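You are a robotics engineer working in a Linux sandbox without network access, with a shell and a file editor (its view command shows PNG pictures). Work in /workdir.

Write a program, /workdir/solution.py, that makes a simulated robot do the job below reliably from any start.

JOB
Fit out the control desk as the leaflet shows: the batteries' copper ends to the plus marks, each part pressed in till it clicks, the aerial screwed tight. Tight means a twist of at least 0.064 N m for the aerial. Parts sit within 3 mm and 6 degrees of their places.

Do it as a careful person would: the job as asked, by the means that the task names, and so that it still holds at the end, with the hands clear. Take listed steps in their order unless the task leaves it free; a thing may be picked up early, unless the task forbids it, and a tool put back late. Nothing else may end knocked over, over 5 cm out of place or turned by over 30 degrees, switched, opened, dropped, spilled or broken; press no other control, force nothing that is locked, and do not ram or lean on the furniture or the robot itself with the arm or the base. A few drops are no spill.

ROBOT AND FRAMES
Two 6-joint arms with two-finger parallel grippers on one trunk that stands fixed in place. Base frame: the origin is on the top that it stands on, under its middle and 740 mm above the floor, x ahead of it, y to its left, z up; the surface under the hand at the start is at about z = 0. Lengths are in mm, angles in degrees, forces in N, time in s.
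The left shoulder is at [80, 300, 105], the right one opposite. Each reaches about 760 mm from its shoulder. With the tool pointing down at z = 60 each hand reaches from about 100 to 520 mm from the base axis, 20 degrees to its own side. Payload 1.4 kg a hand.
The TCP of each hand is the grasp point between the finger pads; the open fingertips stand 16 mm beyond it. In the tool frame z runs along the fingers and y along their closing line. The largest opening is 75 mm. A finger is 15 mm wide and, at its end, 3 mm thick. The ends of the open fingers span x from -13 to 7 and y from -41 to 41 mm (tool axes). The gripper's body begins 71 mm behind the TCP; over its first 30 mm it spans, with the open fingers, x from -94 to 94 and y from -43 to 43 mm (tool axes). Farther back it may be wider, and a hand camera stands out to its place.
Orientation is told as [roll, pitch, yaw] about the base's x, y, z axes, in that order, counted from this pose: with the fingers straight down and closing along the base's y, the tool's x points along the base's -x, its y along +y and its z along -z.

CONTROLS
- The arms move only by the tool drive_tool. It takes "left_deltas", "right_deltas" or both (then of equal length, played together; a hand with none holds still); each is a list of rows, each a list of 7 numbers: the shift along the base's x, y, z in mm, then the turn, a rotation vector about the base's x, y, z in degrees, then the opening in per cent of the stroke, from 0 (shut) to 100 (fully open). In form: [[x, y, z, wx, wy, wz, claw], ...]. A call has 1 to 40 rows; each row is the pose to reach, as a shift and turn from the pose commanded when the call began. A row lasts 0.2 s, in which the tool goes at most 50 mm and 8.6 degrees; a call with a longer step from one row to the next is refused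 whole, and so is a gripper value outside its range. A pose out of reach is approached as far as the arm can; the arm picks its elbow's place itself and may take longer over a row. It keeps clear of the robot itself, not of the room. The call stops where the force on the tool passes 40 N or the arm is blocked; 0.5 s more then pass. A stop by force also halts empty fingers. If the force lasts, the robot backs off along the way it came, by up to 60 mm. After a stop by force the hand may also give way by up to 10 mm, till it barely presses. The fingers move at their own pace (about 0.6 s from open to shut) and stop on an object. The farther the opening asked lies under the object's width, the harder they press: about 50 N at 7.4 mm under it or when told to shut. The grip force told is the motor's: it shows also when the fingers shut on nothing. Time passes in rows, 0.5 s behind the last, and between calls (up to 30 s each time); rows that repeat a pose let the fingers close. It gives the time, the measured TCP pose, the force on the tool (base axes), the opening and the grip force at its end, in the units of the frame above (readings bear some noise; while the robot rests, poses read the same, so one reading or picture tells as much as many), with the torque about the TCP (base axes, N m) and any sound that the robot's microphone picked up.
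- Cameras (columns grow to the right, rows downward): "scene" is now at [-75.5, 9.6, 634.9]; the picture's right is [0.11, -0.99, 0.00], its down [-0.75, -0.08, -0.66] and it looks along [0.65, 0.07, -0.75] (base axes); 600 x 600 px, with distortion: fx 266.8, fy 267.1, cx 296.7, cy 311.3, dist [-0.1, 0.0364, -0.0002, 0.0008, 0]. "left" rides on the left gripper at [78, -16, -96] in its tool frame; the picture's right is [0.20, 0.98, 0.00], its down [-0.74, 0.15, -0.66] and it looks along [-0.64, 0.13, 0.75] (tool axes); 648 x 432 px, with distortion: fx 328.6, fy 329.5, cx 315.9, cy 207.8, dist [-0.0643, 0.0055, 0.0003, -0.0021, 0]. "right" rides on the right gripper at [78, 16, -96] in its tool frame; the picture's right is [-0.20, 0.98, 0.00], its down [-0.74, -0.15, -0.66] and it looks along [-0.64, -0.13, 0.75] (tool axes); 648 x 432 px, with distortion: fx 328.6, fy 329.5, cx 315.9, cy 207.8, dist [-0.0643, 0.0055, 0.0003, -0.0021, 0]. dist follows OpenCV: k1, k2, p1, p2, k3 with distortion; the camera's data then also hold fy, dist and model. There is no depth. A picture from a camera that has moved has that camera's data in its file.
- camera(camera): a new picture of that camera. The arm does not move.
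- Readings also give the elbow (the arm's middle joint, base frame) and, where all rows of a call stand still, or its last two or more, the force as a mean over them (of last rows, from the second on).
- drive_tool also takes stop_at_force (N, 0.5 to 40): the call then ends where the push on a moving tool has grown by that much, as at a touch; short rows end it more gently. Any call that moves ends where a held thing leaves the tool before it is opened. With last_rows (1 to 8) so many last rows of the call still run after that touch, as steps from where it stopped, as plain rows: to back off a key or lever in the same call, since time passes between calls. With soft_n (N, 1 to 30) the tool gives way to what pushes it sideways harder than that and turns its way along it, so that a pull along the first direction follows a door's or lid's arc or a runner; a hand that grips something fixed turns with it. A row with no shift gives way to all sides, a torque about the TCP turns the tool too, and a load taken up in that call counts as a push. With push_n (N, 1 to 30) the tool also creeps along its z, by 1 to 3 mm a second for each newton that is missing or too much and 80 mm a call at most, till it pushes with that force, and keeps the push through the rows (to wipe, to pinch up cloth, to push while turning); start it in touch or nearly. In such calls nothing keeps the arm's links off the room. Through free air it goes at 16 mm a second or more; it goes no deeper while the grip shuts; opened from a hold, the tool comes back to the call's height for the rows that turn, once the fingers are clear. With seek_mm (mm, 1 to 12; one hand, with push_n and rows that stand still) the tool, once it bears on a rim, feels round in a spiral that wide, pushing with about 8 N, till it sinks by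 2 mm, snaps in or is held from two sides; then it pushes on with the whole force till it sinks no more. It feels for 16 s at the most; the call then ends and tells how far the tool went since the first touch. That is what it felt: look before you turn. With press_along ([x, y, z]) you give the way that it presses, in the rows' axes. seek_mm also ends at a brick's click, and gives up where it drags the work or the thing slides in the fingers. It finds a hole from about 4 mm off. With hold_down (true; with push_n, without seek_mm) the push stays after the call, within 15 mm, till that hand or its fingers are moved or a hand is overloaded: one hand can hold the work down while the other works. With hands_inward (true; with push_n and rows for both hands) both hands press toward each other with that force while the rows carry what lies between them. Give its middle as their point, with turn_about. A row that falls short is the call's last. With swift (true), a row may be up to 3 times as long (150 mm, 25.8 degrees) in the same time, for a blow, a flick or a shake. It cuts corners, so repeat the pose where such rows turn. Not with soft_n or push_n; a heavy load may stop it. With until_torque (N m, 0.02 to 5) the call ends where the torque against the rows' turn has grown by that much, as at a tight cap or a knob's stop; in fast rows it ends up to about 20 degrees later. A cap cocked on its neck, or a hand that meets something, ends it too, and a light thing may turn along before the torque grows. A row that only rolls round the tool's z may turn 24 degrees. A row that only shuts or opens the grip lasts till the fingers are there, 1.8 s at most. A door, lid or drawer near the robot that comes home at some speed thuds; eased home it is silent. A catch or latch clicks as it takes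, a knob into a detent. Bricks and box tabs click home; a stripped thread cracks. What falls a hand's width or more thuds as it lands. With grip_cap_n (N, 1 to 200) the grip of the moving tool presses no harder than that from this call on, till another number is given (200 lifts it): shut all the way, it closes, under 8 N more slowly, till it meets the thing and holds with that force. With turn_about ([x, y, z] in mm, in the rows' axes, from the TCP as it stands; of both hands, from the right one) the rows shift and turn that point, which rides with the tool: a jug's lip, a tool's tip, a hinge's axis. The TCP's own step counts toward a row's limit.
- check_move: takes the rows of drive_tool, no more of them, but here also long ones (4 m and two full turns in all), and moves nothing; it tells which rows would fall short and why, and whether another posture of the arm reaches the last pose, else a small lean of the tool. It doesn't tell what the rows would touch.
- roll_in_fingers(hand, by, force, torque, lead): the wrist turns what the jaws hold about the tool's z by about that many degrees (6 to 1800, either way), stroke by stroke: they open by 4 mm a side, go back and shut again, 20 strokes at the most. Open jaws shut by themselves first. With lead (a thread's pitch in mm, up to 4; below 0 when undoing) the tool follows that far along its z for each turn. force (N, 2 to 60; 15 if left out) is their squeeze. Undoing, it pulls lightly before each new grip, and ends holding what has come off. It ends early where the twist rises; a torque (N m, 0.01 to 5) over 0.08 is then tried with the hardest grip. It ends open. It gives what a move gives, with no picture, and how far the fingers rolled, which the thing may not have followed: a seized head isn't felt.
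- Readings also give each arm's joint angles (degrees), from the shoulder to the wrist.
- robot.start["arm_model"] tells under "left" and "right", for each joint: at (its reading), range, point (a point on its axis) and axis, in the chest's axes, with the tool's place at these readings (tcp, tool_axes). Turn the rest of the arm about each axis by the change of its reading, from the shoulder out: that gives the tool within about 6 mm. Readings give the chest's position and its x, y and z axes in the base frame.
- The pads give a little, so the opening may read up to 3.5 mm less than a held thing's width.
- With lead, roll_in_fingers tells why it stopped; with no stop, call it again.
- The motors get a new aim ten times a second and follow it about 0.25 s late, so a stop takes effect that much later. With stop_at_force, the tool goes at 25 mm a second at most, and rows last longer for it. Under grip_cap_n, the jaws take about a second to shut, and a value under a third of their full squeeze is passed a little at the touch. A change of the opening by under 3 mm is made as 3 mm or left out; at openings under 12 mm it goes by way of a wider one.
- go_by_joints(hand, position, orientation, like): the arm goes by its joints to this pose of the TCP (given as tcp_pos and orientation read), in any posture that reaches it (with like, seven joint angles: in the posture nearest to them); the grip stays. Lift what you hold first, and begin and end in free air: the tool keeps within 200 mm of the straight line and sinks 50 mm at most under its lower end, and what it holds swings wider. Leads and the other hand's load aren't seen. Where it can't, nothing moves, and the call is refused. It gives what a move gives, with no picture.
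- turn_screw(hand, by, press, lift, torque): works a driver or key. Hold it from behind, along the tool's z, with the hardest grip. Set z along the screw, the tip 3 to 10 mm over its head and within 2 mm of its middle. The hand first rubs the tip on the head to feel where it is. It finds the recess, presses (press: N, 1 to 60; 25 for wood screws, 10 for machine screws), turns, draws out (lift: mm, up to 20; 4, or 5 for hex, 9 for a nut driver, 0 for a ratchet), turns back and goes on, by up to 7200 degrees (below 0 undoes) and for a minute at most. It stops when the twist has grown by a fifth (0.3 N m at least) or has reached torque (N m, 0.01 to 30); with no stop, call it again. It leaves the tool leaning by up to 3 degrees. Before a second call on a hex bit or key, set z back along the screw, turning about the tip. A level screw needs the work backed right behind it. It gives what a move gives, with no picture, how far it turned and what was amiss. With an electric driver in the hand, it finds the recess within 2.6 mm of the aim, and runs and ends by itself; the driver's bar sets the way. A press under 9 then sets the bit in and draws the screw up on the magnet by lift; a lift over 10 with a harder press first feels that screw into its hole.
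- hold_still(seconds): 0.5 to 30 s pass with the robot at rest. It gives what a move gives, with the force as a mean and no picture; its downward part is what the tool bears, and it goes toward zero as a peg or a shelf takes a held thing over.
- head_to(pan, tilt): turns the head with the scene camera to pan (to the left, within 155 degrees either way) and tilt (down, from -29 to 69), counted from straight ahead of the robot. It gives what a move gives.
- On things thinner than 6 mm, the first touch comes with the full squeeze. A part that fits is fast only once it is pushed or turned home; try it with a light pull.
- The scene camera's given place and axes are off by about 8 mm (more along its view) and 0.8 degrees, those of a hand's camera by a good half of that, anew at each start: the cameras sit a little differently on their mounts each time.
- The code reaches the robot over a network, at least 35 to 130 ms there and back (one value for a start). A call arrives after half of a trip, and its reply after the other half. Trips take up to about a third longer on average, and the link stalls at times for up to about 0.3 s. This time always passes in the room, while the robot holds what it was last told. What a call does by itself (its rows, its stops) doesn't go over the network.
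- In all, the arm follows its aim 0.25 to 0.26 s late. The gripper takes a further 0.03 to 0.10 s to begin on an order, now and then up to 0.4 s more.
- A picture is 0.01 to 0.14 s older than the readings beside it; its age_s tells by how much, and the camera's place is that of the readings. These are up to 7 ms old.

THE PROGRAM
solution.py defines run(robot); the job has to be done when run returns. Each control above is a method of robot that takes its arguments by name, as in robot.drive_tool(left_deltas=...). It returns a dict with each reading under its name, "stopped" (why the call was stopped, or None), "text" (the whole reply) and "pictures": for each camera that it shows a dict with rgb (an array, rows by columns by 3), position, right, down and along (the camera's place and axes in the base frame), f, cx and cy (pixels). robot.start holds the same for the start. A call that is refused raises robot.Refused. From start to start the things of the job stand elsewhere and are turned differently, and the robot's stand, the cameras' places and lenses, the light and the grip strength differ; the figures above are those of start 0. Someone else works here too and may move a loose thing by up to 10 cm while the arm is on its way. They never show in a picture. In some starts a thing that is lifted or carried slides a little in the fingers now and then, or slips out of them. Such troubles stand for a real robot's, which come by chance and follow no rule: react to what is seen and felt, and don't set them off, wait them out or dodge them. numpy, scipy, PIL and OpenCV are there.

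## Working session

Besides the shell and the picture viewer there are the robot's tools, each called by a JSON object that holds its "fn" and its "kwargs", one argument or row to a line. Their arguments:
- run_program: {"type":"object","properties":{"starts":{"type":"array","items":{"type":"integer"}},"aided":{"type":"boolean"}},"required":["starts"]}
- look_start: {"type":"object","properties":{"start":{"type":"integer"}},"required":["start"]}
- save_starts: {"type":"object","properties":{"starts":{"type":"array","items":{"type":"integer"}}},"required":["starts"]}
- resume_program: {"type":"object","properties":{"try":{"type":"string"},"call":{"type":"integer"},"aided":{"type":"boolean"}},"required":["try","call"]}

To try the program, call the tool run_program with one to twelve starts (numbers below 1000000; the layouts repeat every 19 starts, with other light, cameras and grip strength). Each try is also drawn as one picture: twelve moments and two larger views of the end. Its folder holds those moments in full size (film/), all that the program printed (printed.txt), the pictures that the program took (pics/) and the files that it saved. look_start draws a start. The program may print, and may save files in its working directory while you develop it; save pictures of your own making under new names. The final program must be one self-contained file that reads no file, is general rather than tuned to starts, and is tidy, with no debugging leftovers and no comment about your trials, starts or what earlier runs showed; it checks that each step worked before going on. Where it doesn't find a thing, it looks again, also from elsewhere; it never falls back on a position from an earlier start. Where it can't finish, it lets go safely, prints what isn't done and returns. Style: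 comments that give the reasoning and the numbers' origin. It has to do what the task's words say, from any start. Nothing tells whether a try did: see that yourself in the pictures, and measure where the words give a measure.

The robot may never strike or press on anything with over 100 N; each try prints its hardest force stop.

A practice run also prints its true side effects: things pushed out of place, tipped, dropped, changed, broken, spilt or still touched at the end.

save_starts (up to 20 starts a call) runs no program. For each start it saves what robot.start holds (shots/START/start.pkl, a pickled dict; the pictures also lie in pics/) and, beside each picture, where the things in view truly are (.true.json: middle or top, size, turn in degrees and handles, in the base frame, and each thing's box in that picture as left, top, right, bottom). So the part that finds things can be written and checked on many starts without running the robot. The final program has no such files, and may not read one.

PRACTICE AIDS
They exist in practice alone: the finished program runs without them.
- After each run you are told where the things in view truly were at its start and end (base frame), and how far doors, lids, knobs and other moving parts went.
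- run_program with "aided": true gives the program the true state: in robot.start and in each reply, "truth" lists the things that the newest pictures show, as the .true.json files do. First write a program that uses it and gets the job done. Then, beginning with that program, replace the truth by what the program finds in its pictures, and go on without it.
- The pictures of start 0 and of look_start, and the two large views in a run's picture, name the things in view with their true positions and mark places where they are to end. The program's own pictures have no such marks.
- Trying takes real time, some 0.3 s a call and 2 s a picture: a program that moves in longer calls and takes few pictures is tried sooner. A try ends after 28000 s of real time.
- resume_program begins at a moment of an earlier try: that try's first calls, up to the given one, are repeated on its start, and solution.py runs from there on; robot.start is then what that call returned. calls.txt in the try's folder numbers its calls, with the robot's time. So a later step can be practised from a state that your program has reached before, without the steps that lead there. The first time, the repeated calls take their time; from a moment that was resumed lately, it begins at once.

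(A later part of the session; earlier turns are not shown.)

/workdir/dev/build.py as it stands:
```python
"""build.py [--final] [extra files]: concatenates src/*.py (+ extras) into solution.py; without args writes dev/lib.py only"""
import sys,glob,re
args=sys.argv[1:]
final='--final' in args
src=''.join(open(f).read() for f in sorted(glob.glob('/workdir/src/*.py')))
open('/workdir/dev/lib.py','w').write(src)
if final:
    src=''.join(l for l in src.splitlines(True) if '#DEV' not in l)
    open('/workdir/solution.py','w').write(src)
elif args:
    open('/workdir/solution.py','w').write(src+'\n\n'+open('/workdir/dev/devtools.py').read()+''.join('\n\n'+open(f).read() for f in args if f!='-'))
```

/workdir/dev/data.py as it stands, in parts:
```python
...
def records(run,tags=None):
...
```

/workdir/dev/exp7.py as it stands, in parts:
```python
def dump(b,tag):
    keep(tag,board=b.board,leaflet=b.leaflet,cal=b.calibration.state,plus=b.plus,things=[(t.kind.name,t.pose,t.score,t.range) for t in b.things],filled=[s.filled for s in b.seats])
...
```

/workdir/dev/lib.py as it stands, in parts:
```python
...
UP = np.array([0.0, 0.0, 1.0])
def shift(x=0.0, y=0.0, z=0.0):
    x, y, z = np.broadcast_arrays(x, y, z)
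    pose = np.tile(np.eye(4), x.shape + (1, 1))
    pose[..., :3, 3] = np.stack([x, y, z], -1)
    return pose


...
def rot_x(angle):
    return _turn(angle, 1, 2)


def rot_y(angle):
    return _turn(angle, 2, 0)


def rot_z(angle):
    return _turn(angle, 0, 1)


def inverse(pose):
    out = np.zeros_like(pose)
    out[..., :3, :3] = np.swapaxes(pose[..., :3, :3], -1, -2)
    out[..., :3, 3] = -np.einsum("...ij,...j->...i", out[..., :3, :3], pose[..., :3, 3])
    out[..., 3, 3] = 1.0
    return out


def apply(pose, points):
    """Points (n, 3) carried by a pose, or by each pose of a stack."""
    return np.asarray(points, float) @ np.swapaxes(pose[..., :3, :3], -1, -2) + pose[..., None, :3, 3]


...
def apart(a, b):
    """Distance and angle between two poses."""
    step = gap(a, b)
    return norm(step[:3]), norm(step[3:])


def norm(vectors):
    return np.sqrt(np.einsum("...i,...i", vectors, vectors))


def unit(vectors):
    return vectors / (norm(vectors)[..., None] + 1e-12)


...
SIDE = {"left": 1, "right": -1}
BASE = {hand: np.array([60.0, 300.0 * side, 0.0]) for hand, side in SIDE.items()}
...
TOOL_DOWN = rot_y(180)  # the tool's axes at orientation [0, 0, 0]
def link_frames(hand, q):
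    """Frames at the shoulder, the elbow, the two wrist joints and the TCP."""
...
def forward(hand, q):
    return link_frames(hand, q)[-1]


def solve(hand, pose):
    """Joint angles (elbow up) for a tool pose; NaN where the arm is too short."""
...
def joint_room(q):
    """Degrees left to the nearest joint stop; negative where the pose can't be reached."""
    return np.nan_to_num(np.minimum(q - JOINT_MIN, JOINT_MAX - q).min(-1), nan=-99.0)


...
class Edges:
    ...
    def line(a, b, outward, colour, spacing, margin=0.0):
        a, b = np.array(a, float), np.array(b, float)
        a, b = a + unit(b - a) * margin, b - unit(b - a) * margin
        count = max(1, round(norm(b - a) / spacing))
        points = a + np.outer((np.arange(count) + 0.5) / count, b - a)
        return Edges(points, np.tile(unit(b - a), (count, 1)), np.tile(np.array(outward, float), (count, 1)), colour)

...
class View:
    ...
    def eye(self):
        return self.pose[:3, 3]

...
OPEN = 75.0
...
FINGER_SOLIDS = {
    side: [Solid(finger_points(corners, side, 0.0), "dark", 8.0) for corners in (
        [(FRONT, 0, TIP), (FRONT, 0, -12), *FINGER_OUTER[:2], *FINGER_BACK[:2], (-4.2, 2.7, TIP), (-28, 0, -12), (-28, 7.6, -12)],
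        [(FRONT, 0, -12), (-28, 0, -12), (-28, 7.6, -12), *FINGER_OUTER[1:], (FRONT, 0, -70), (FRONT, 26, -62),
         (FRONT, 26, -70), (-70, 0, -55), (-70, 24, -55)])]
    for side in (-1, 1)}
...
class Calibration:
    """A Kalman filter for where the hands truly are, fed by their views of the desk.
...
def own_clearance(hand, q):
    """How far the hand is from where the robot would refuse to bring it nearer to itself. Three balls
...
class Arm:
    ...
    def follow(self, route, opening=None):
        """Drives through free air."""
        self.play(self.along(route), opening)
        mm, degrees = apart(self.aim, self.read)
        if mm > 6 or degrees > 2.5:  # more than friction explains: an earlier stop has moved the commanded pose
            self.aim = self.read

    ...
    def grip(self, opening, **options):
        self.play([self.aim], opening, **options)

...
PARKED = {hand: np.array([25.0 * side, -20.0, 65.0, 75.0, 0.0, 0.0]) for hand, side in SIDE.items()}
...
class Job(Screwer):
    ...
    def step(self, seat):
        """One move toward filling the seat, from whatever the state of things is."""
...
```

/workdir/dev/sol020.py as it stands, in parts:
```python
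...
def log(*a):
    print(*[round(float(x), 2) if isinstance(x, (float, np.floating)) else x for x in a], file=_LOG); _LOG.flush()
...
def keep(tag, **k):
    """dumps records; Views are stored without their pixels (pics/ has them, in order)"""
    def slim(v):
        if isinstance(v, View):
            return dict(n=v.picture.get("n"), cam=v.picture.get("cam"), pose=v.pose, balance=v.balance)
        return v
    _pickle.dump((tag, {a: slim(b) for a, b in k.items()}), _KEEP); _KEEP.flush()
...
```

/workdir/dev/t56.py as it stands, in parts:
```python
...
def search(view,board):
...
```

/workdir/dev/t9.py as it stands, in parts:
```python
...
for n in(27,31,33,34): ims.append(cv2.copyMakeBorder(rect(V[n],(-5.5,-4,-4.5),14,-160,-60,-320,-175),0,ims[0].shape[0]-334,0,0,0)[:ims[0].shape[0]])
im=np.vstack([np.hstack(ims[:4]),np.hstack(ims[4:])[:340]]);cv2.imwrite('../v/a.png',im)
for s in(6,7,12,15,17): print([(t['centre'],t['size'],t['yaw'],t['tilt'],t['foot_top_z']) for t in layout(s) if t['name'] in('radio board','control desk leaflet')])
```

```bash
cd /workdir; grep -n -A28 "PLAN battery \[130" runs/018_start40/dev.txt | cut -c1-260 | head -90; cat runs/018_start40/printed.txt | tail -8;  cat runs/011_start2/printed.txt | tail -8
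```

```text
192:PLAN battery [130.7 363.5   7.3] left 0 36.63 False
193-  #116 check l 17r [-133.2  295.1  -34.8    0.6   -0.1  114.3   29.7] t None !! left hand would fall short: row 16 (row 16: the arm would meet the robot's body; short by 37.0 mm and 0.0 degrees; no clear posture reaches the last pose from here; it does wit
194-SETBACK the arm can't get that close to itself
195-  #117 drive l 1r [-0.1  0.5 -3.   0.3  0.4  0.  29.7] t 178.1 [267.5  72.3  88.1] [ -1.2  -1.2 -21.2] [0.7 0.4 0.2] 22.9
196-  #118 drive r 1r [  0.1   1.4  -2.   -0.    0.6   0.5 100. ] t 178.9 [ 283.8 -402.4  408.6] [ -0.6 -59.5 -23.9] [-1.6 -0.3 -0.4] 75.0
197:PLAN battery [130.7 363.5   7.3] left 0 41.23 False
198-  #119 check l 17r [-130.8  294.2  -32.3    8.1    5.3  114.3   29.7] t None !! every row is in reach
199-  #120 drive l 15r [-124.3  293.7  -22.8    8.     5.4  114.3   29.3] t 183.4 [143.6 366.6  65.5] [ 6.6 -1.5 92.6] [1.6 0.4 1. ] 22.9
200-  #121 pic 27 left
201-   hover battery [127.5 362.5   7.4] moved [3.4 0.3] cost 43.2 score 0.72 rise 1.67
202-  #122 drive l 1r [-3.2 -1.2  1.8  0.3  0.   0.2 29.3] t 184.4 [139.3 365.2  67.3] [ 6.8 -1.5 93.2] [-0.9 -1.  -1.5] 22.9
203-  #123 drive l 2r [ -2.8   0.4 -20.1   0.    0.   -0.   29.3] t 185.4 [136.1 364.5  48.8] [ 6.8 -1.3 93.3] [ 0.4 -1.1  1.3] 22.9
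204-  #124 drive l 2r [-1.   0.4 -8.8  0.1  0.1  0.  29.3] t 186.4 [135.9 365.   39.9] [ 6.8 -1.3 93.4] [-0.2 -0.1  1.1] 22.9
205-  #125 drive l 2r [-1.6  0.4 -8.6  0.2  0.1 -0.  29.3] t 187.4 [134.8 365.1  31.5] [ 6.6 -1.7 93.5] [1.  0.  1.3] 22.9
206-  #126 drive l 2r [-1.5  0.6 -8.9  0.   0.3 -0.1 29.3] t 188.4 [132.6 365.8  21.7] [ 7.3 -2.  93.1] [-2.8 -1.4 -0.8] 22.9
207-    ease miss [ 0.5 -0.1  0.8 -0.3 -0.4  0.2]
208-  #127 drive l 1r [0. 0. 0. 0. 0. 0. 0.] t 189.4 [132.6 366.2  21.5] [ 7.1 -1.9 93.2] [0.1 0.2 1.7] 12.8
209-  #128 drive l 6r [ 0.  -0.6 35.8 -0.2 -0.3 -0.   0. ] t 191.2 [132.8 366.   54.7] [ 7.3 -1.7 93.2] [ 0.2 -0.8 -1.6] 12.8
210-  #129 pic 28 left
211-   load [ 1.1 -0.1  0.1 -0.1  1.  -0. ] support 0.86 w 12.8
212-  #130 check l 17r [ 190.6 -310.3  -11.    -7.3   -5.8 -114.3    0. ] t None !! every row is in reach
213-  #131 drive l 16r [ 190.5 -310.2   24.1   -7.3   -5.8 -114.3    0. ] t 195.8 [323.7  55.7  82. ] [ -0.6  -2.2 -21. ] [ 1.  -0.4  0.8] 12.8
214-  #132 pic 29 left
215-   desk [-0.1 -1.2  1.  -0.2 -0.1  0.1] 0.94 189.99
216-   load [0. 0. 0. 0. 0. 0.] support 0.65 w 12.8
217-   aim [-0.  0.  0.]
218-  #133 drive l 2r [-0.4 -0.5 -8.1 -0.2 -0.   0.   0. ] t 197.6 [322.9  56.3  71.6] [ -0.8  -2.4 -21. ] [ 3.8 -4.2  1.4] 12.8
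219-  #134 drive l 2r [-0.1 -1.3 -6.5 -0.2  0.   0.   0. ] t 198.6 [322.8  55.2  66.1] [ -0.8  -2.6 -21.1] [ 0.4 -0.4  0. ] 12.8
220-    ease miss [ 0.1 -0.6 -0.3 -0.1  0.2  0.1]
221-  #135 pic 30 left
222-   desk [-0.6 -1.8  1.2 -0.2 -0.2  0. ] 0.94 183.14
223-   load [0. 0. 0. 0. 0. 0.] support 0.67 w 12.8
224-  #136 drive l 1r [-0.1 -0.4 -2.7 -0.   0.1  0.   0. ] t 200.0 [322.6  55.1  64.4] [ -0.9  -2.4 -21.1] [-1.8  1.7  1.5] 12.8
225-  #137 drive l 1r [-0.1 -0.7 -3.3 -0.  -0.   0.   0. ] t 200.8 [323.2  53.9  62.2] [ -0.8  -2.4 -21.2] [-0.4  0.3 -0.5] 12.8
battery: the arm can't get that close to itself
The desk is fitted out.
t 777.7 cpu 98 pics 106
the left arm stopped short (out of reach)
the left arm stopped short (out of reach)
the left arm stopped short (out of reach)
the left arm stopped short (out of reach)
the left arm stopped short (out of reach)
there is no room to take the arming plug that way
the joystick module can't be fitted as it is held
stop
```

```bash
cd /workdir/dev; cat > exp11.py <<'EOF'
def run(robot):
    raw=robot;cal=Calibration([300,0,0]);L,R=[Arm(raw,h,cal) for h in SIDE]
    rng=np.random.default_rng(int(raw.start['left_tcp_pos'][0]*1000+raw.start['pictures']['scene']['f']*1000))
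    R.follow([PARKED['right']]);L.follow([np.array([0,0,80,75,0,0.])])
    def sample():
        while True:
            if rng.random()<.7:
                az=rng.uniform(-100,100);out=rot_z(az+rng.normal()*20)[:3,0]
                P=shift(*BASE['left'])@rot_z(az)@shift(110,0,rng.uniform(5,60) if rng.random()<.7 else rng.uniform(60,160))
            else:
                out=rot_z(rng.normal()*30)[:3,0];P=shift(60,rng.uniform(-60,200),rng.uniform(5,60) if rng.random()<.6 else rng.uniform(60,160))
            out=unit(out+UP*abs(rng.normal())*.5)
            T=P@rot_z(rng.uniform(-180,180))@rot_y(rng.uniform(-60,60)*(rng.random()<.8))@rot_x(rng.normal()*10)@TOOL_DOWN
            s=np.arange(200,-90,-2.);line=shift(*(s[:,None]*out).T)@T;q=solve('left',line)
            own=np.nan_to_num(own_clearance('left',q),nan=-99)
            if own.min()>0 or own[0]<40: continue
            k=np.argmax(own<0)
            if k<30 or k+17>len(s): continue
            fine=line[k-16:k+17];A=line[k-30]
            if joint_room(q[k-30:k+5]).min()<2 or fine[20,2,3]<0: continue
            aims=[*forward('left',np.linspace(L.q,q[k-30],8)[1:]),*fine]
            if max(apart(L.aim,a)[1] for a in aims)>170: continue
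            return aims
    def probe(aims,claw,tag):
        rows=[r[:6]+[claw] for r in L.rows(aims)]
        try: text=raw.check_move(left_deltas=rows)['text']
        except raw.Refused as e: text='refused '+str(e)
        keep(tag,aims=np.array(aims,np.float32),text=text,width=L.width,claw=claw)
    tests=[sample() for _ in range(15)]
    for w in (75,15):
        L.grip(w)
        for aims in tests:
            for claw in (100,20): probe(aims,claw,'test')
    t0=_time.time()
    for n in range(1600):
        if n%20==0: L.grip(rng.choice([0,14,22,22,30,40,52,58,75]))
        probe(sample(),100*L.opening/OPEN,'probe')
        if _time.time()-t0>1500: break
    print(n,_time.time()-t0)
EOF
python3 build.py exp11.py
```

```text
(no output)
```

{"fn": "run_program", "kwargs": {
  "starts": [4,13]
}}

```text
start 4: the program ran to its end; ended at 352 s after 1700 calls; force stops 0; side effects: none; picture: runs/022_start4/film.png
truly, at the start (base frame, mm): control desk middle [318.0, -34.0, 35.0], turned -100.0 degrees; battery middle [104.0, 148.0, 7.0], turned -78.0 degrees; battery middle [272.0, 308.0, 7.0], turned 154.0 degrees; battery middle [277.0, 149.0, 16.0], turned -76.0 degrees; battery middle [347.0, 145.0, 16.0], turned -90.0 degrees; battery cover middle [394.0, -378.0, 19.0], turned 82.0 degrees; radio module middle [257.0, -271.0, 22.0], turned -73.0 degrees; trim knob middle [308.0, -311.0, 19.0], turned -164.0 degrees; arming plug middle [212.0, -310.0, 28.0], turned -90.0 degrees; joystick module middle [415.0, 135.0, 37.0], turned -82.0 degrees; joystick module middle [308.0, -229.0, 25.0], turned 104.0 degrees; aerial middle [350.0, 218.0, 55.0], turned -90.0 degrees; duster middle [281.0, 464.0, 18.0], its own corners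 [[375.0, 516.0, 5.0], [372.0, 429.0, 10.0], [190.0, 457.0, 1.0], [243.0, 550.0, 1.0]], 25% lying open; radio board middle [320.0, -60.0, 12.0], turned -90.0 degrees; teal t-shirt middle [293.0, -561.0, 32.0], its own corners (two of the hem, then the upper outer ends) [[214.0, -565.0, 1.0], [286.0, -557.0, 1.0], [342.0, -659.0, 1.0], [238.0, -484.0, 1.0]], the middle of its top edge [377.0, -583.0, 5.0], 21% lying open; control desk leaflet middle [597.0, -45.0, 133.0], turned -92.0 degrees
truly, at the end (base frame, mm): control desk middle [318.0, -34.0, 35.0], turned -100.0 degrees; battery middle [104.0, 148.0, 7.0], turned -78.0 degrees; battery middle [272.0, 308.0, 7.0], turned 154.0 degrees; battery middle [277.0, 149.0, 16.0], turned -76.0 degrees; battery middle [347.0, 145.0, 16.0], turned -90.0 degrees; battery cover middle [394.0, -378.0, 19.0], turned 82.0 degrees; radio module middle [257.0, -271.0, 22.0], turned -73.0 degrees; trim knob middle [308.0, -311.0, 19.0], turned -164.0 degrees; arming plug middle [212.0, -310.0, 28.0], turned -90.0 degrees; joystick module middle [415.0, 135.0, 37.0], turned -82.0 degrees; joystick module middle [308.0, -229.0, 25.0], turned 104.0 degrees; aerial middle [350.0, 218.0, 55.0], turned -90.0 degrees; duster middle [281.0, 464.0, 18.0], its own corners [[375.0, 516.0, 5.0], [372.0, 429.0, 10.0], [190.0, 457.0, 1.0], [243.0, 550.0, 1.0]], 25% lying open; teal t-shirt middle [293.0, -561.0, 32.0], its own corners (two of the hem, then the upper outer ends) [[214.0, -565.0, 1.0], [286.0, -557.0, 1.0], [342.0, -659.0, 1.0], [238.0, -484.0, 1.0]], the middle of its top edge [377.0, -583.0, 5.0], 21% lying open; radio board middle [320.0, -60.0, 12.0], turned -90.0 degrees; control desk leaflet middle [597.0, -45.0,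 133.0], turned -92.0 degrees
1557 1500.064849615097

start 13: the program ran to its end; ended at 227 s after 1744 calls; force stops 0; side effects: none; picture: runs/022_start13/film.png
truly, at the start (base frame, mm): control desk middle [294.0, -78.0, 35.0], turned -89.0 degrees; battery middle [67.0, 163.0, 7.0], turned -165.0 degrees; battery middle [256.0, 169.0, 16.0], turned 90.0 degrees; battery middle [406.0, 156.0, 16.0], turned -106.0 degrees; battery middle [354.0, 109.0, 16.0], turned -14.0 degrees; battery cover middle [395.0, -282.0, 20.0], turned -87.0 degrees; radio module middle [296.0, -292.0, 22.0], turned 59.0 degrees; trim knob middle [221.0, -271.0, 19.0], turned 25.0 degrees; arming plug middle [212.0, -310.0, 28.0], turned -90.0 degrees; joystick module middle [449.0, -34.0, 25.0], turned 158.0 degrees; joystick module middle [414.0, -184.0, 25.0], turned -11.0 degrees; aerial middle [350.0, 218.0, 55.0], turned -90.0 degrees; duster middle [281.0, 464.0, 18.0], its own corners [[375.0, 516.0, 5.0], [372.0, 429.0, 10.0], [190.0, 457.0, 1.0], [243.0, 550.0, 1.0]], 25% lying open; radio board middle [320.0, -60.0, 12.0], turned -90.0 degrees; teal t-shirt middle [293.0, -561.0, 32.0], its own corners (two of the hem, then the upper outer ends) [[214.0, -565.0, 1.0], [286.0, -557.0, 1.0], [342.0, -659.0, 1.0], [238.0, -484.0, 1.0]], the middle of its top edge [377.0, -583.0, 5.0], 21% lying open; control desk leaflet middle [604.0, -53.0, 133.0], turned -89.0 degrees
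truly, at the end (base frame, mm): control desk middle [294.0, -78.0, 35.0], turned -89.0 degrees; battery middle [67.0, 163.0, 7.0], turned -165.0 degrees; battery middle [256.0, 169.0, 16.0], turned 90.0 degrees; battery middle [406.0, 156.0, 16.0], turned -106.0 degrees; battery middle [354.0, 109.0, 16.0], turned -14.0 degrees; battery cover middle [395.0, -282.0, 20.0], turned -87.0 degrees; radio module middle [296.0, -292.0, 22.0], turned 59.0 degrees; trim knob middle [221.0, -271.0, 19.0], turned 25.0 degrees; arming plug middle [212.0, -310.0, 28.0], turned -90.0 degrees; joystick module middle [449.0, -34.0, 25.0], turned 158.0 degrees; joystick module middle [414.0, -184.0, 25.0], turned -11.0 degrees; aerial middle [350.0, 218.0, 55.0], turned -90.0 degrees; duster middle [281.0, 464.0, 18.0], its own corners [[375.0, 516.0, 5.0], [372.0, 429.0, 10.0], [190.0, 457.0, 1.0], [243.0, 550.0, 1.0]], 25% lying open; teal t-shirt middle [293.0, -561.0, 32.0], its own corners (two of the hem, then the upper outer ends) [[214.0, -565.0, 1.0], [286.0, -557.0, 1.0], [342.0, -659.0, 1.0], [238.0, -484.0, 1.0]], the middle of its top edge [377.0, -583.0, 5.0], 21% lying open; radio board middle [320.0, -60.0, 12.0], turned -90.0 degrees; control desk leaflet middle [604.0, -53.0, 133.0], turned -89.0 degrees
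1599 1387.1964213848114
```

```bash
cd /workdir/dev; cat data.py | head -30; cat > t57.py <<'EOF'
from data import *
import re,collections
def parse(k):
    t=k['text']
    if t.startswith('every'): return 0,None,None,None
    m=re.search(r"\(row (\d+): ([^;]*); short by ([\d.]+) mm and ([\d.]+)",t)
    if not m: return -1,t,None,None
    return int(m[1]),m[2],float(m[3]),float(m[4])
if __name__=='__main__':
    for run in ('022_start4','022_start13'):
        R=[k for t,k in records(run,['test'])]
        for i in range(15): print([ (round(R[j]['width']),R[j]['claw'],*parse(R[j])[::2]) for j in (2*i,2*i+1,30+2*i,31+2*i)])
    R=[k for run in ('022_start4','022_start13') for t,k in records(run,['probe'])]
    P=[parse(k) for k in R];print(collections.Counter(p[1] for p in P).most_common(12));print(np.bincount([max(p[0],0) for p in P]))
    print(np.percentile([p[2] for p in P if p[0]>8],[0,10,50,90,100]))
    print([k['text'] for k in R[:3]])
EOF
python3 t57.py
```

```text
import sys,pickle,glob,json,os
sys.path.insert(0,'/workdir/dev')
from lib import *
np.set_printoptions(precision=1,suppress=True,linewidth=220)
def picfiles(run): return [f for f in sorted(glob.glob(f'/workdir/runs/{run}/pics/*.png'),key=lambda f:int(os.path.basename(f).split('_')[0])) if not os.path.basename(f).startswith('000')]
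def loadpic(f):
    j=json.load(open(f[:-4]+'.json'));j['rgb']=cv2.imread(f)[...,::-1].copy()
    if 'f' not in j: print(list(j))
    return j
def records(run,tags=None):
    F=picfiles(run);out=[]
    with open(f'/workdir/runs/{run}/keep.pkl','rb') as fh:
        while True:
            try: tag,k=pickle.load(fh)
            except EOFError: break
            if tags and tag not in tags: continue
            for a,b in list(k.items()):
                if isinstance(b,dict) and 'cam' in b and b['n']:
                    k[a]=View(loadpic(F[b['n']-1]),b['pose'],b['balance']);k[a].file=F[b['n']-1];k[a].n=b['n']
            out.append((tag,k))
    return out
def crop(view,point,half=60,scale=4,overlay=None,label=None):
    c=view.project(np.array([point],float))[0];x0,y0=np.round(c-half).astype(int)
    M=np.array([[scale,0,-x0*scale+(scale-1)/2],[0,scale,-y0*scale+(scale-1)/2]],float)
    im=cv2.warpAffine(view.picture['rgb'][...,::-1],M,(int(2*half*scale),)*2,flags=cv2.INTER_CUBIC)
    for px,col in overlay or []:
        for p in px@M[:,:2].T+M[:,2]: cv2.circle(im,tuple(int(round(v*4)) for v in p),4,col,-1,cv2.LINE_AA,2)
    im=im[::-1,::-1].copy()
    if label: cv2.putText(im,label,(3,14),0,0.45,(0,255,255),1,cv2.LINE_AA)
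    return im
[(75, 100, 8, 14.0), (75, 20, 8, 14.0), (15, 100, 21, 4.0), (15, 20, 21, 4.0)]
[(75, 100, 21, 4.0), (75, 20, 21, 4.0), (15, 100, 21, 4.0), (15, 20, 21, 4.0)]
[(75, 100, 12, 4.0), (75, 20, 12, 4.0), (15, 100, 25, 3.0), (15, 20, 25, 3.0)]
[(75, 100, 19, 3.0), (75, 20, 19, 3.0), (15, 100, 19, 3.0), (15, 20, 19, 3.0)]
[(75, 100, 30, 5.0), (75, 20, 30, 5.0), (15, 100, 30, 5.0), (15, 20, 30, 5.0)]
[(75, 100, 12, 4.0), (75, 20, 12, 4.0), (15, 100, 27, 4.0), (15, 20, 27, 4.0)]
[(75, 100, 11, 4.0), (75, 20, 11, 4.0), (15, 100, 22, 3.0), (15, 20, 22, 3.0)]
[(75, 100, 17, 4.0), (75, 20, 17, 4.0), (15, 100, 28, 4.0), (15, 20, 28, 4.0)]
[(75, 100, 25, 3.0), (75, 20, 25, 3.0), (15, 100, 36, 4.0), (15, 20, 36, 4.0)]
[(75, 100, 27, 3.0), (75, 20, 27, 3.0), (15, 100, 27, 3.0), (15, 20, 27, 3.0)]
[(75, 100, 17, 3.0), (75, 20, 17, 3.0), (15, 100, 32, 5.0), (15, 20, 32, 5.0)]
[(75, 100, 26, 4.0), (75, 20, 26, 4.0), (15, 100, 26, 4.0), (15, 20, 26, 4.0)]
[(75, 100, 28, 3.0), (75, 20, 28, 3.0), (15, 100, 37, 4.0), (15, 20, 37, 4.0)]
[(75, 100, 11, 5.0), (75, 20, 11, 5.0), (15, 100, 30, 4.0), (15, 20, 30, 4.0)]
[(75, 100, 23, 3.0), (75, 20, 23, 3.0), (15, 100, 33, 3.0), (15, 20, 33, 3.0)]
[(75, 100, 16, 4.0), (75, 20, 16, 4.0), (15, 100, 31, 4.0), (15, 20, 31, 4.0)]
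[(75, 100, 21, 4.0), (75, 20, 21, 4.0), (15, 100, 21, 4.0), (15, 20, 21, 4.0)]
[(75, 100, 22, 5.0), (75, 20, 22, 5.0), (15, 100, 22, 5.0), (15, 20, 22, 5.0)]
[(75, 100, 8, 12.0), (75, 20, 8, 12.0), (15, 100, 18, 3.0), (15, 20, 18, 3.0)]
[(75, 100, 7, 23.0), (75, 20, 7, 23.0), (15, 100, 7, 23.0), (15, 20, 7, 23.0)]
[(75, 100, 14, 4.0), (75, 20, 14, 4.0), (15, 100, 36, 4.0), (15, 20, 36, 4.0)]
[(75, 100, 8, 13.0), (75, 20, 8, 13.0), (15, 100, 12, 5.0), (15, 20, 12, 5.0)]
[(75, 100, 24, 5.0), (75, 20, 24, 5.0), (15, 100, 24, 5.0), (15, 20, 24, 5.0)]
[(75, 100, 22, 5.0), (75, 20, 22, 5.0), (15, 100, 22, 5.0), (15, 20, 22, 5.0)]
[(75, 100, 15, 4.0), (75, 20, 15, 4.0), (15, 100, 25, 4.0), (15, 20, 25, 4.0)]
[(75, 100, 17, 4.0), (75, 20, 17, 4.0), (15, 100, 24, 4.0), (15, 20, 24, 4.0)]
[(75, 100, 14, 4.0), (75, 20, 14, 4.0), (15, 100, 26, 3.0), (15, 20, 26, 3.0)]
[(75, 100, 22, 5.0), (75, 20, 22, 5.0), (15, 100, 22, 5.0), (15, 20, 22, 5.0)]
[(75, 100, 16, 5.0), (75, 20, 16, 5.0), (15, 100, 28, 4.0), (15, 20, 28, 4.0)]
[(75, 100, 27, 4.0), (75, 20, 27, 4.0), (15, 100, 27, 4.0), (15, 20, 27, 4.0)]
[("the arm would meet the robot's body", 2934), (None, 182), ('joint 6 at its end (1 is at the shoulder)', 39), ('joint 4 at its end (1 is at the shoulder)', 2), ('joint 4, 6 at its end (1 is at the shoulder)', 1)]
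[182   0   0   0   0   0   5  50  77  19  19  24  31  30  34  55  65  73  57  82 125 208 226 184 211 176 203 194 165 152 116  87  73  53  36  28  36  21  21  23  17]
[3. 3. 4. 5. 6.]
["left hand would fall short: row 16, 17, 18, 19, 20, 21, 22, 23, 24, 25, 26, 27, 28, 29, 30, 31, 32, 33, 34, 35, 36, 37, 38, 39, 40 (row 16: the arm would meet the robot's body; short by 4.0 mm and 0.0 degrees; no clear posture reaches the last pose from here)", "left hand would fall short: row 20, 21, 22, 23, 24, 25, 26, 27, 28, 29, 30, 31, 32, 33, 34, 35, 36, 37, 38, 39, 40 (row 20: the arm would meet the robot's body; short by 4.0 mm and 0.0 degrees; no clear posture reaches the last pose from here)", "left hand would fall short: row 19, 20, 21, 22, 23, 24, 25, 26, 27, 28, 29, 30, 31, 32, 33, 34, 35, 36, 37, 38, 39, 40 (row 19: the arm would meet the robot's body; short by 3.0 mm and 0.0 degrees; no clear posture reaches the last pose from here)"]
```

```bash
cd /workdir/dev; cat > t58.py <<'EOF'
from t57 import *
R=[k for run in ('022_start4','022_start13') for t,k in records(run,['probe'])]
B=[];F=[]
for k in R:
    row,why,mm,deg=parse(k);A=k['aims'].astype(float)
    if row==0: F.append((A[-1],k['width']))
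    elif row>10 and 'body' in why and deg<.6 and mm<7:
        out=unit(A[10,:3,3]-A[30,:3,3]);B.append((shift(*out*(mm-.5))@A[row-1],k['width'],out))
T=np.array([b[0] for b in B]);W=np.array([b[1] for b in B]);O=np.array([b[2] for b in B]);Q=solve('left',T)
TF=np.array([b[0] for b in F]);WF=np.array([b[1] for b in F])
pickle.dump((T,W,O,Q,TF,WF),open('probe4.pkl','wb'));print(len(T),len(TF))
own=own_clearance('left',Q)
for w in (0,14,22,30,40,52,58,75): print(w,np.percentile(own[abs(W-w)<2.5],[0,5,25,50,75,95,100]))
EOF
python3 t58.py
cat > t59.py <<'EOF'
# capsule model fit
from data import *
from scipy.optimize import least_squares
T,W,O,Q,TF,WF=pickle.load(open('probe4.pkl','rb'))
ok=np.isfinite(Q).all(1);T,W,O,Q=T[ok],W[ok],O[ok],Q[ok]
sh,el,pi,ya,_=link_frames('left',Q)
sw=shift(*BASE['left'])@rot_z(Q[:,0]);I=np.tile(np.eye(4),(len(T),1,1))
FR=dict(T=T,L=T@shift(y=W/2),R=T@shift(y=-W/2)@np.diag([1,-1,1,1.]),sh=sh,sw=sw,B=I@shift(*BASE['left']),W=I,pi=pi,ya=ya,el=el)
def segdist(a,b,c,d):
    u,v,w=b-a,d-c,a-c
    dot=lambda x,y:np.einsum('...i,...i',x,y)
    A,Bq,C,D,E=dot(u,u)+1e-9,dot(u,v),dot(v,v)+1e-9,dot(u,w),dot(v,w)
    s=np.clip((Bq*E-C*D)/(A*C-Bq*Bq+1e-6),0,1);t=np.clip((Bq*s+E)/C,0,1);s=np.clip((Bq*t-D)/A,0,1)
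    return norm(w+s[...,None]*u-t[...,None]*v)
def ends(f,p): return FR[f][:,:3,:3]@p[:3]+FR[f][:,:3,3],FR[f][:,:3,:3]@p[3:6]+FR[f][:,:3,3]
def column(h,b):
    c,d=ends(b[0],b[1])
    return np.min([segdist(*ends(f,h[1]),c,d) for f in (('L','R') if h[0]=='F' else (h[0],))],0)-h[1][6]-b[1][6]
def table(H,Bd): return np.array([[column(h,b) for b in Bd] for h in H])
def refine(H,Bd,scales=(6,3,1.5,1),its=12,reg=.01):
    items=H+Bd;nH=len(H)
    for sc in scales:
        lam=1.
        for it in range(its):
            D=table(H,Bd);flat=D.reshape(-1,len(T));soft=sc/3;wt=np.exp(-(flat-flat.min(0))/soft);r=flat.min(0)-soft*np.log(wt.sum(0))*(sc>2);wt=(wt/wt.sum(0)).reshape(D.shape)
            J=np.zeros((len(T),7*len(items)))
            for i,itx in enumerate(items):
                for k in range(7):
                    p=itx[1].copy();p[k]+=.05;n=(itx[0],p)
                    if i<nH: J[:,7*i+k]=((np.array([column(n,b) for b in Bd])-D[i])*wt[i]).sum(0)/.05
                    else: J[:,7*i+k]=((np.array([column(h,n) for h in H])-D[:,i-nH])*wt[:,i-nH]).sum(0)/.05
            w=1/(1+(r/sc)**2);step=-np.linalg.solve(J.T@(J*w[:,None])+np.eye(J.shape[1])*.6,J.T@(w*r))
            step*=min(1,6/abs(step).max())
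            for i,itx in enumerate(items): itx[1][:]+=step[7*i:7*i+7]
    return table(H,Bd)
def report(H,Bd):
    D=table(H,Bd);flat=D.reshape(-1,len(T));r=flat.min(0)
    for x in H+Bd: print(x[0],x[1])
    print(np.bincount(flat.argmin(0),minlength=flat.shape[0]).reshape(len(H),-1));print('resid',np.percentile(r,[0,1,5,25,50,75,95,99,100]),'loss',np.log1p(r**2).mean())
    return D
def cap(f,*p): return (f,np.array(p,float))
if __name__=='__main__':
    H=[cap('T',-28,-5,-72,-28,5,-80,70),cap('T',74,-17,-120,50,-12,-120,40),cap('F',-5,5,0,-35,12,-50,30),cap('T',-44,0,-110,-44,0,-190,40)]
    Bd=[cap('sh',9,0,2,9,0,264,20),cap('B',0,0,0,0,0,72,39),cap('B',0,-85,30,0,85,30,20),cap('W',-27,0,0,-27,0,700,20),cap('W',0,-300,12,0,300,12,20)]
    refine(H,Bd);report(H,Bd);pickle.dump((H,Bd),open('caps.pkl','wb'))
EOF
time python3 t59.py
```

```text
2804 182
0 [-26.9 -18.2  -8.6  -2.3   2.9   8.4  25.3]
14 [-26.4 -15.9  -7.5  -2.3   3.3  10.2  23. ]
22 [-27.5 -12.9  -5.   -0.7   4.2  10.2  24.7]
30 [-26.7 -10.4  -4.2   0.6   4.5  15.3  25.1]
40 [-22.2 -12.6  -2.3   2.4   6.2  15.1  26.8]
52 [-26.2  -7.6  -0.1   4.4   9.   16.7  24.9]
58 [-26.3 -11.    0.2   6.2  10.8  16.2  24.5]
75 [-22.4 -10.3   2.9   8.9  16.5  23.6  28.2]
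T [-65.5  -2.7 -80.5 -20.9   1.8 -85.2  56.7]
T [  82.6  -18.4 -113.8   60.   -15.8 -106.4   31.7]
F [ -2.4  -2.3   7.6  -2.4  18.1 -69.9  25.2]
T [ -46.6    0.7 -109.8  -42.8    0.6 -179.7   41.2]
sh [ 10.7  -1.3  -0.1 -19.4  19.6 260.7  25.1]
B [-24.8  22.    8.4   9.6   8.1  82.9  30.4]
B [  3.2 -72.5  42.7   1.4  71.3  43.   25.9]
W [  28.5   -3.6   30.6 -217.2    4.2  662.2    6.8]
W [  87.5 -291.4   46.9  -30.2  296.7   20.8    5.5]
[[423   4 131  89  21]
 [765  14  63  66   8]
 [368  13 602  45 178]
 [ 11   0   2   1   0]]
resid [-29.7 -20.3  -8.3  -2.1  -0.    1.9   7.   15.6  38.3] loss 1.8521745633025128
real	0m45.296s
user	0m50.148s
sys	0m0.201s
```

```bash
cd /workdir/dev; cat > t60.py <<'EOF'
# greedy capsule model fit, analytic Jacobian
from data import *
import time
T,W,O,Q,TF,WF=pickle.load(open('probe4.pkl','rb'))
ok=np.isfinite(Q).all(1);T,W,O,Q=T[ok],W[ok],O[ok],Q[ok];N=len(T)
sh,el,pi,ya,_=link_frames('left',Q)
sw=shift(*BASE['left'])@rot_z(Q[:,0]);I=np.tile(np.eye(4),(N,1,1))
FR=dict(T=T,L=T@shift(y=W/2),R=T@shift(y=-W/2)@np.diag([1,-1,1,1.]),sh=sh,sw=sw,B=I@shift(*BASE['left']),W=I,pi=pi,ya=ya,el=el)
FR={k:v.astype(np.float32) for k,v in FR.items()}
def dot(x,y): return x[...,0]*y[...,0]+x[...,1]*y[...,1]+x[...,2]*y[...,2]
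def seg(a,b,c,d):
    u,v,w=b-a,d-c,a-c
    A,Bq,C,D,E=dot(u,u)+1e-6,dot(u,v),dot(v,v)+1e-6,dot(u,w),dot(v,w)
    s=np.clip((Bq*E-C*D)/(A*C-Bq*Bq+1e-3),0,1);t=np.clip((Bq*s+E)/C,0,1);s=np.clip((Bq*t-D)/A,0,1)
    x=w+s[...,None]*u-t[...,None]*v
    return x,s,t
def expand(L): 
    E=[(i,f,p) for i,(g,p) in enumerate(L) for f in (('L','R') if g=='F' else (g,))]
    R=np.array([FR[f][:,:3,:3] for _,f,_ in E]);t=np.array([FR[f][:,:3,3] for _,f,_ in E]);P=np.array([p for *_,p in E],np.float32)
    return np.array([e[0] for e in E]),R,np.einsum('knij,kj->kni',R,P[:,:3])+t,np.einsum('knij,kj->kni',R,P[:,3:6])+t,P[:,6]
def evaluate(H,Bd,jac=False,K=1,soft=1):
    ih,Rh,a,b,rh=expand(H);ib,Rb,c,d,rb=expand(Bd)
    x,s,t=seg(a[:,None],b[:,None],c[None],d[None]);L=np.sqrt(dot(x,x));D=(L-rh[:,None,None]-rb[None,:,None]).reshape(-1,N);n=np.arange(N)
    best=D.argmin(0);r=D[best,n]
    if not jac: return r,ih[best//len(ib)],ib[best%len(ib)]
    J=np.zeros((N,len(H)+len(Bd),7));top=np.argsort(D,0)[:K] if K>1 else best[None];wt=np.exp(-(D[top,n]-r)/soft);wt/=wt.sum(0)
    for k,w in zip(top,wt):
        i,j=k//len(ib),k%len(ib);nv=x[i,j,n]/L[i,j,n][:,None];S,Tt=s[i,j,n][:,None],t[i,j,n][:,None]
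        g=np.einsum('nij,ni->nj',Rh[i,n],nv);J[n,ih[i]]+=np.c_[g*(1-S),g*S,-np.ones(N)]*w[:,None]
        g=-np.einsum('nij,ni->nj',Rb[j,n],nv);J[n,len(H)+ib[j]]+=np.c_[g*(1-Tt),g*Tt,-np.ones(N)]*w[:,None]
    return r,J.reshape(N,-1)
def refine(H,Bd,scales=(6,3,1.5),its=8):
    for sc in scales:
        for it in range(its):
            r,J=evaluate(H,Bd,True,3 if sc>2 else 1,sc/3)
            w=1/(1+(r/sc)**2);step=-np.linalg.solve(J.T@(J*w[:,None])+np.eye(J.shape[1])*.3,J.T@(w*r));step=np.clip(step,-8,8)
            for i,x in enumerate(H+Bd): x[1][:]+=step[7*i:7*i+7]
    return np.log1p((evaluate(H,Bd)[0]/1.5)**2).mean()
def report(H,Bd):
    r,i,j=evaluate(H,Bd)
    for x in H+Bd: print(x[0],x[1])
    print(np.bincount(i*len(Bd)+j,minlength=len(H)*len(Bd)).reshape(len(H),-1));print('resid',np.percentile(r,[0,1,5,25,50,75,95,99,100]),'loss',np.log1p((r/1.5)**2).mean(),flush=True)
def cap(f,*p): return (f,np.array(p,float))
if __name__=='__main__':
    seed=int(sys.argv[1]);rng=np.random.default_rng(seed)
    if os.path.exists(f'caps{seed}.pkl'): H,Bd=pickle.load(open(f'caps{seed}.pkl','rb'))
    else:
        H=[cap('T',-65,0,-80,-20,0,-85,57),cap('T',82,-18,-114,60,-16,-106,32),cap('F',-2,-2,8,-2,18,-70,25),cap('F',-2,-2,8,-60,12,-55,25),cap('T',-44,0,-110,-44,0,-190,40)]
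        Bd=[cap('sh',9,0,2,9,0,264,25),cap('sw',0,0,60,20,0,105,30),cap('B',0,-72,42,0,72,42,26),cap('W',0,0,0,0,0,700,15),cap('W',0,-300,12,0,300,12,20)]
    def cost(H,Bd,l): return l+0.012*(len(H)+len(Bd))
    best=cost(H,Bd,refine(H,Bd,(10,6,3,1.5),15));t0=time.time()
    while time.time()-t0<float(sys.argv[2]):
        h,b=copy.deepcopy((H,Bd));L=h if rng.random()<.5 else b;k=rng.integers(len(L));u=rng.random()
        if u<.15 and len(L)>3: del L[k]
        elif u<.45:
            L[k][1][:6]+=rng.normal(size=6)*15;L[k][1][6]-=3
        else:
            f,p=L[k];q=p.copy();s=rng.random(2);q[:3],q[3:6]=[p[:3]*(1-x)+p[3:6]*x+rng.normal(size=3)*18 for x in s];q[6]-=10;p[6]-=1
            if rng.random()<.3:
                g=rng.choice(['T','F'] if L is h else ['sh','sw','B']);g0='L' if f=='F' else f;g1='L' if g=='F' else g;n=rng.integers(N)
                M=np.linalg.inv(FR[g1][n])@FR[g0][n];q[:6]=apply(M,q[:6].reshape(2,3)).ravel();f=str(g)
            L.append((f,q))
        c=cost(h,b,refine(h,b,(5,3,1.5),5))
        if c<best+.03: c=cost(h,b,refine(h,b,(3,1.5),8))
        if c<best: best,H,Bd=c,h,b;pickle.dump((H,Bd),open(f'caps{seed}.pkl','wb'))
    report(H,Bd)
EOF
export OMP_NUM_THREADS=1 OPENBLAS_NUM_THREADS=1; python3 t60.py 1 400 > /tmp/a1.txt & python3 t60.py 2 400 > /tmp/a2.txt; wait; cat /tmp/a1.txt /tmp/a2.txt
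```

```text
T [-57.2  -1.4 -85.  -25.2   2.3 -85.3  47.9]
F [  4.    4.1 -10.2   2.3  21.  -71.1  12.8]
F [ -0.7  -1.1  -0.9 -87.1  24.4 -64.9  12.8]
T [ -43.6    1.  -150.1  -45.1   -7.4 -272.    36.1]
T [  87.2  -29.6 -109.9   96.5  -12.3 -111.4   12.4]
T [  83.9   -7.2 -121.4   76.6  -25.5 -101.2   14.4]
T [  -8.1  -18.6  -74.8   -2.5   -2.7 -100.7   29. ]
F [  3.2   0.4  10.8  -5.9  -9.3 -82.6  13.2]
F [-40.5  22.7 -68.9 -12.7  -1.3   8.5  13.1]
T [  83.9  -11.1  -94.7   89.9  -29.5 -115.3   12.2]
F [  2.8  10.9 -30.6   1.   22.2 -59.1  13.4]
sh [  8.7   5.   38.2 -56.5  -9.  268.   32. ]
sw [  3.6  -2.3  50.9  28.6  -1.5 104.6  32.6]
B [ 18.4 -78.9  45.3  15.3  78.5  47.2  18.1]
W [  26.3   -9.5   33.2 -230.1   56.4  614.4   18.2]
W [ 160.2 -276.3   38.7  -37.   281.4   60.6  -11.9]
sw [ 12.5  13.9 106.1  24.3  -1.8 113.2  32. ]
B [  0.9  83.5  43.7   7.1 -84.6  42.7  21.6]
W [ 79.4 -31.1  32.1  15.4 234.1  65.5 -12. ]
sw [ -8.4   5.   85.   17.7 -31.9 100.3  20.2]
[[  0 200  38  28   5  10   6  11   0]
 [  1 139  72  10  15  17  72  10   0]
 [  0  68  77  44  26   5  17  15   0]
 [  0   7   2  10   0   4   0   0   0]
 [289  42  14  38   0  46   7   0   4]
 [ 56  42   3  14   1  23   6   1   6]
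 [  2  69   2   5   0   1   1   0   0]
 [  0  23 109  23  35   0  93  18   0]
 [  0  81  78  22  34   4  48  13   0]
 [129  63  11  13   3  29   8   1  33]
 [  2 171  94  13   4  23  40   4   1]]
resid [-27.1  -7.2  -2.8  -0.7  -0.    0.8   3.7   7.6  36.2] loss 0.59367275
T [-58.9  29.1 -93.7  -4.6  37.4 -79.3  23. ]
T [  85.1  -17.8 -113.1   76.1  -16.  -105.5   30.5]
F [  3.9  -0.3  12.    2.9  22.1 -66.9  19.3]
F [ -9.5  -0.2  11.  -18.4  23.4 -67.3  19.3]
T [ -43.7    1.1 -163.5  -52.5  -11.9 -267.    44.4]
T [-51.    3.1 -20.8  -4.7 -34.6 -79.5  20.5]
F [-87.7  22.  -60.7 -25.9  15.  -45.4  21. ]
T [-72.7  19.4 -78.6 -71.3 -23.4 -82.5  36.4]
F [-44.9  21.2 -65.7 -88.5   4.8 -59.3  21.4]
F [-12.1  -2.7   7.8 -46.   15.6 -41.5  20. ]
F [  4.4  -1.5 -31.7   2.7  21.8 -51.4  19.2]
sh [ 19.7  17.5  38.2 -48.   -1.3 271.8   9.8]
sw [  4.2   9.7  86.4  25.6  -1.8 101.4  27.9]
B [  4.7 -73.6  42.3   2.5  72.3  42.4  24.3]
W [  22.3   -1.7   25.2 -185.4   12.5  634.3    5.9]
W [ 129.2 -289.3   47.9  -11.2  276.    65.9  -18.2]
W [104.7 -72.8  37.2  45.6  61.2  37.1 -18.2]
W [-49.   42.5  46.5  -0.1  -0.3  82.1  17.7]
sh [  0.8 -17.   16.3  12.9   1.3 126.2  11. ]
sh [ 26.   -6.1  23.6   6.   -3.4 126.3   7.1]
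W [-140.3   15.6  573.9 -158.6   12.3  637.9   -7.3]
sw [ 24.7  -1.3 106.8 -24.8   5.   90.6  28.1]
sw [ 12.8 -37.9  95.9  21.5  28.3 108.3  10. ]
sh [-21.    0.9  64.2  23.4  -2.7  44.4   9.1]
[[  0  86  16   0   0   0   0   0   2   0  80   4   0]
 [229  79  58  45   8   2  18  44 124   0 140  45 108]
 [  2 116 414   8  30  16  18   0   0   0  91   5   0]
 [  0  27  94   3  30  15   7   0   0   0  28   1   0]
 [  0   2   2  10   0   0   0   0   0   0   9   0   0]
 [  1  35   4   1   9   0   3   0   0   0  26   1   0]
 [  0  28  72  19  14   1  13   0   0   0  31   0   0]
 [  0  33  32   9   8   2   7   0   1   0  28   0   0]
 [  0  25  14  17   1   3   9   0   0   0  19   0   0]
 [  0   3  69   0  40  12  13   0   0   0  14   0   0]
 [  0  51  59   2   9   3   6   0   0   0  39   2   0]]
resid [-23.5 -10.6  -3.1  -0.8  -0.    0.7   2.4   4.9  39.2] loss 0.5248657
```

```bash
cd /workdir/dev; cat > t61.py <<'EOF'
from data import *
T,W,O,Q,TF,WF=pickle.load(open('probe4.pkl','rb'))
ok=np.isfinite(Q).all(1);T,W,O,Q=T[ok],W[ok],O[ok],Q[ok]
sh=link_frames('left',Q)[0];sw=shift(*BASE['left'])@rot_z(Q[:,0])
def cloud(w):
    P=[]
    for side in (-1,1):
        for s in FINGER_SOLIDS[side]: P.append(np.r_[s.corners,s.samples[:,0]]+[0,side*w/2,0])
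    P.append([(-88,s*(w/2+y),-60) for s in (-1,1) for y in (3,22)])
    P.append([(88+10*a,-18+14*b,-108+10*c) for a in (-1,1) for b in (-1,1) for c in (-1,1)])
    P.append([(x,y,-78) for x in (-90,-45,3) for y in (-40,0,40)])
    return np.concatenate(P)
C=np.array([apply(t,cloud(w)) for t,w in zip(T,W)]);print(C.shape)
def plot(P,ax,lim,label):
    im=np.full((330,400,3),255,np.uint8);s=1.25
    for v in range(-400,800,50):
        cv2.line(im,(int((v-lim[0])*s),0),(int((v-lim[0])*s),330),(200,200,255) if v else (0,0,255));cv2.line(im,(0,329-int((v-lim[1])*s)),(400,329-int((v-lim[1])*s)),(200,200,255) if v else (0,0,255))
    u=((P[:,ax[0]]-lim[0])*s).astype(int);v=329-((P[:,ax[1]]-lim[1])*s).astype(int);k=(u>=0)&(u<400)&(v>=0)&(v<330);im[v[k],u[k]]=0
    cv2.putText(im,label,(3,14),0,.5,(255,0,0));return im
P=C.reshape(-1,3);ims=[]
for lo,hi in ((-60,-25),(-25,25),(25,70),(70,170)): ims.append(plot(P[(P[:,1]>lo)&(P[:,1]<hi)],(0,2),(-100,-10),f'xz y{lo}..{hi}'))
for lo,hi in ((0,30),(30,65),(65,100),(100,250)): ims.append(plot(P[(P[:,2]>lo)&(P[:,2]<hi)],(1,0),(-100,-60),f'yx z{lo}..{hi}'))
B=P-BASE['left']
for lo,hi in ((0,20),(20,60)): ims.append(plot(B[(B[:,2]>lo)&(B[:,2]<hi)],(1,0),(-160,-80),f'base yx z{lo}..{hi}'))
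ims.append(plot(B[abs(B[:,1])<80],(0,2),(-100,-10),'base xz'));ims.append(plot(B[abs(B[:,0])<30],(1,2),(-160,-10),'base yz'))
S=apply(inverse(sw),C).reshape(-1,3);ims.append(plot(S[abs(S[:,1])<25],(0,2),(-100,-10),'swing xz'));ims.append(plot(S[abs(S[:,2]-100)<30],(1,0),(-160,-80),'swing yx'))
S=apply(inverse(sh),C).reshape(-1,3);ims.append(plot(S[abs(S[:,1])<25],(0,2),(-100,-50),'sh xz'));ims.append(plot(S[abs(S[:,2]-100)<50],(1,0),(-160,-80),'sh yx'))
cv2.imwrite('../v/a.png',np.vstack([np.hstack(ims[i:i+4]) for i in range(0,16,4)]))
EOF
python3 t61.py
```

```text
(2804, 319, 3)
```

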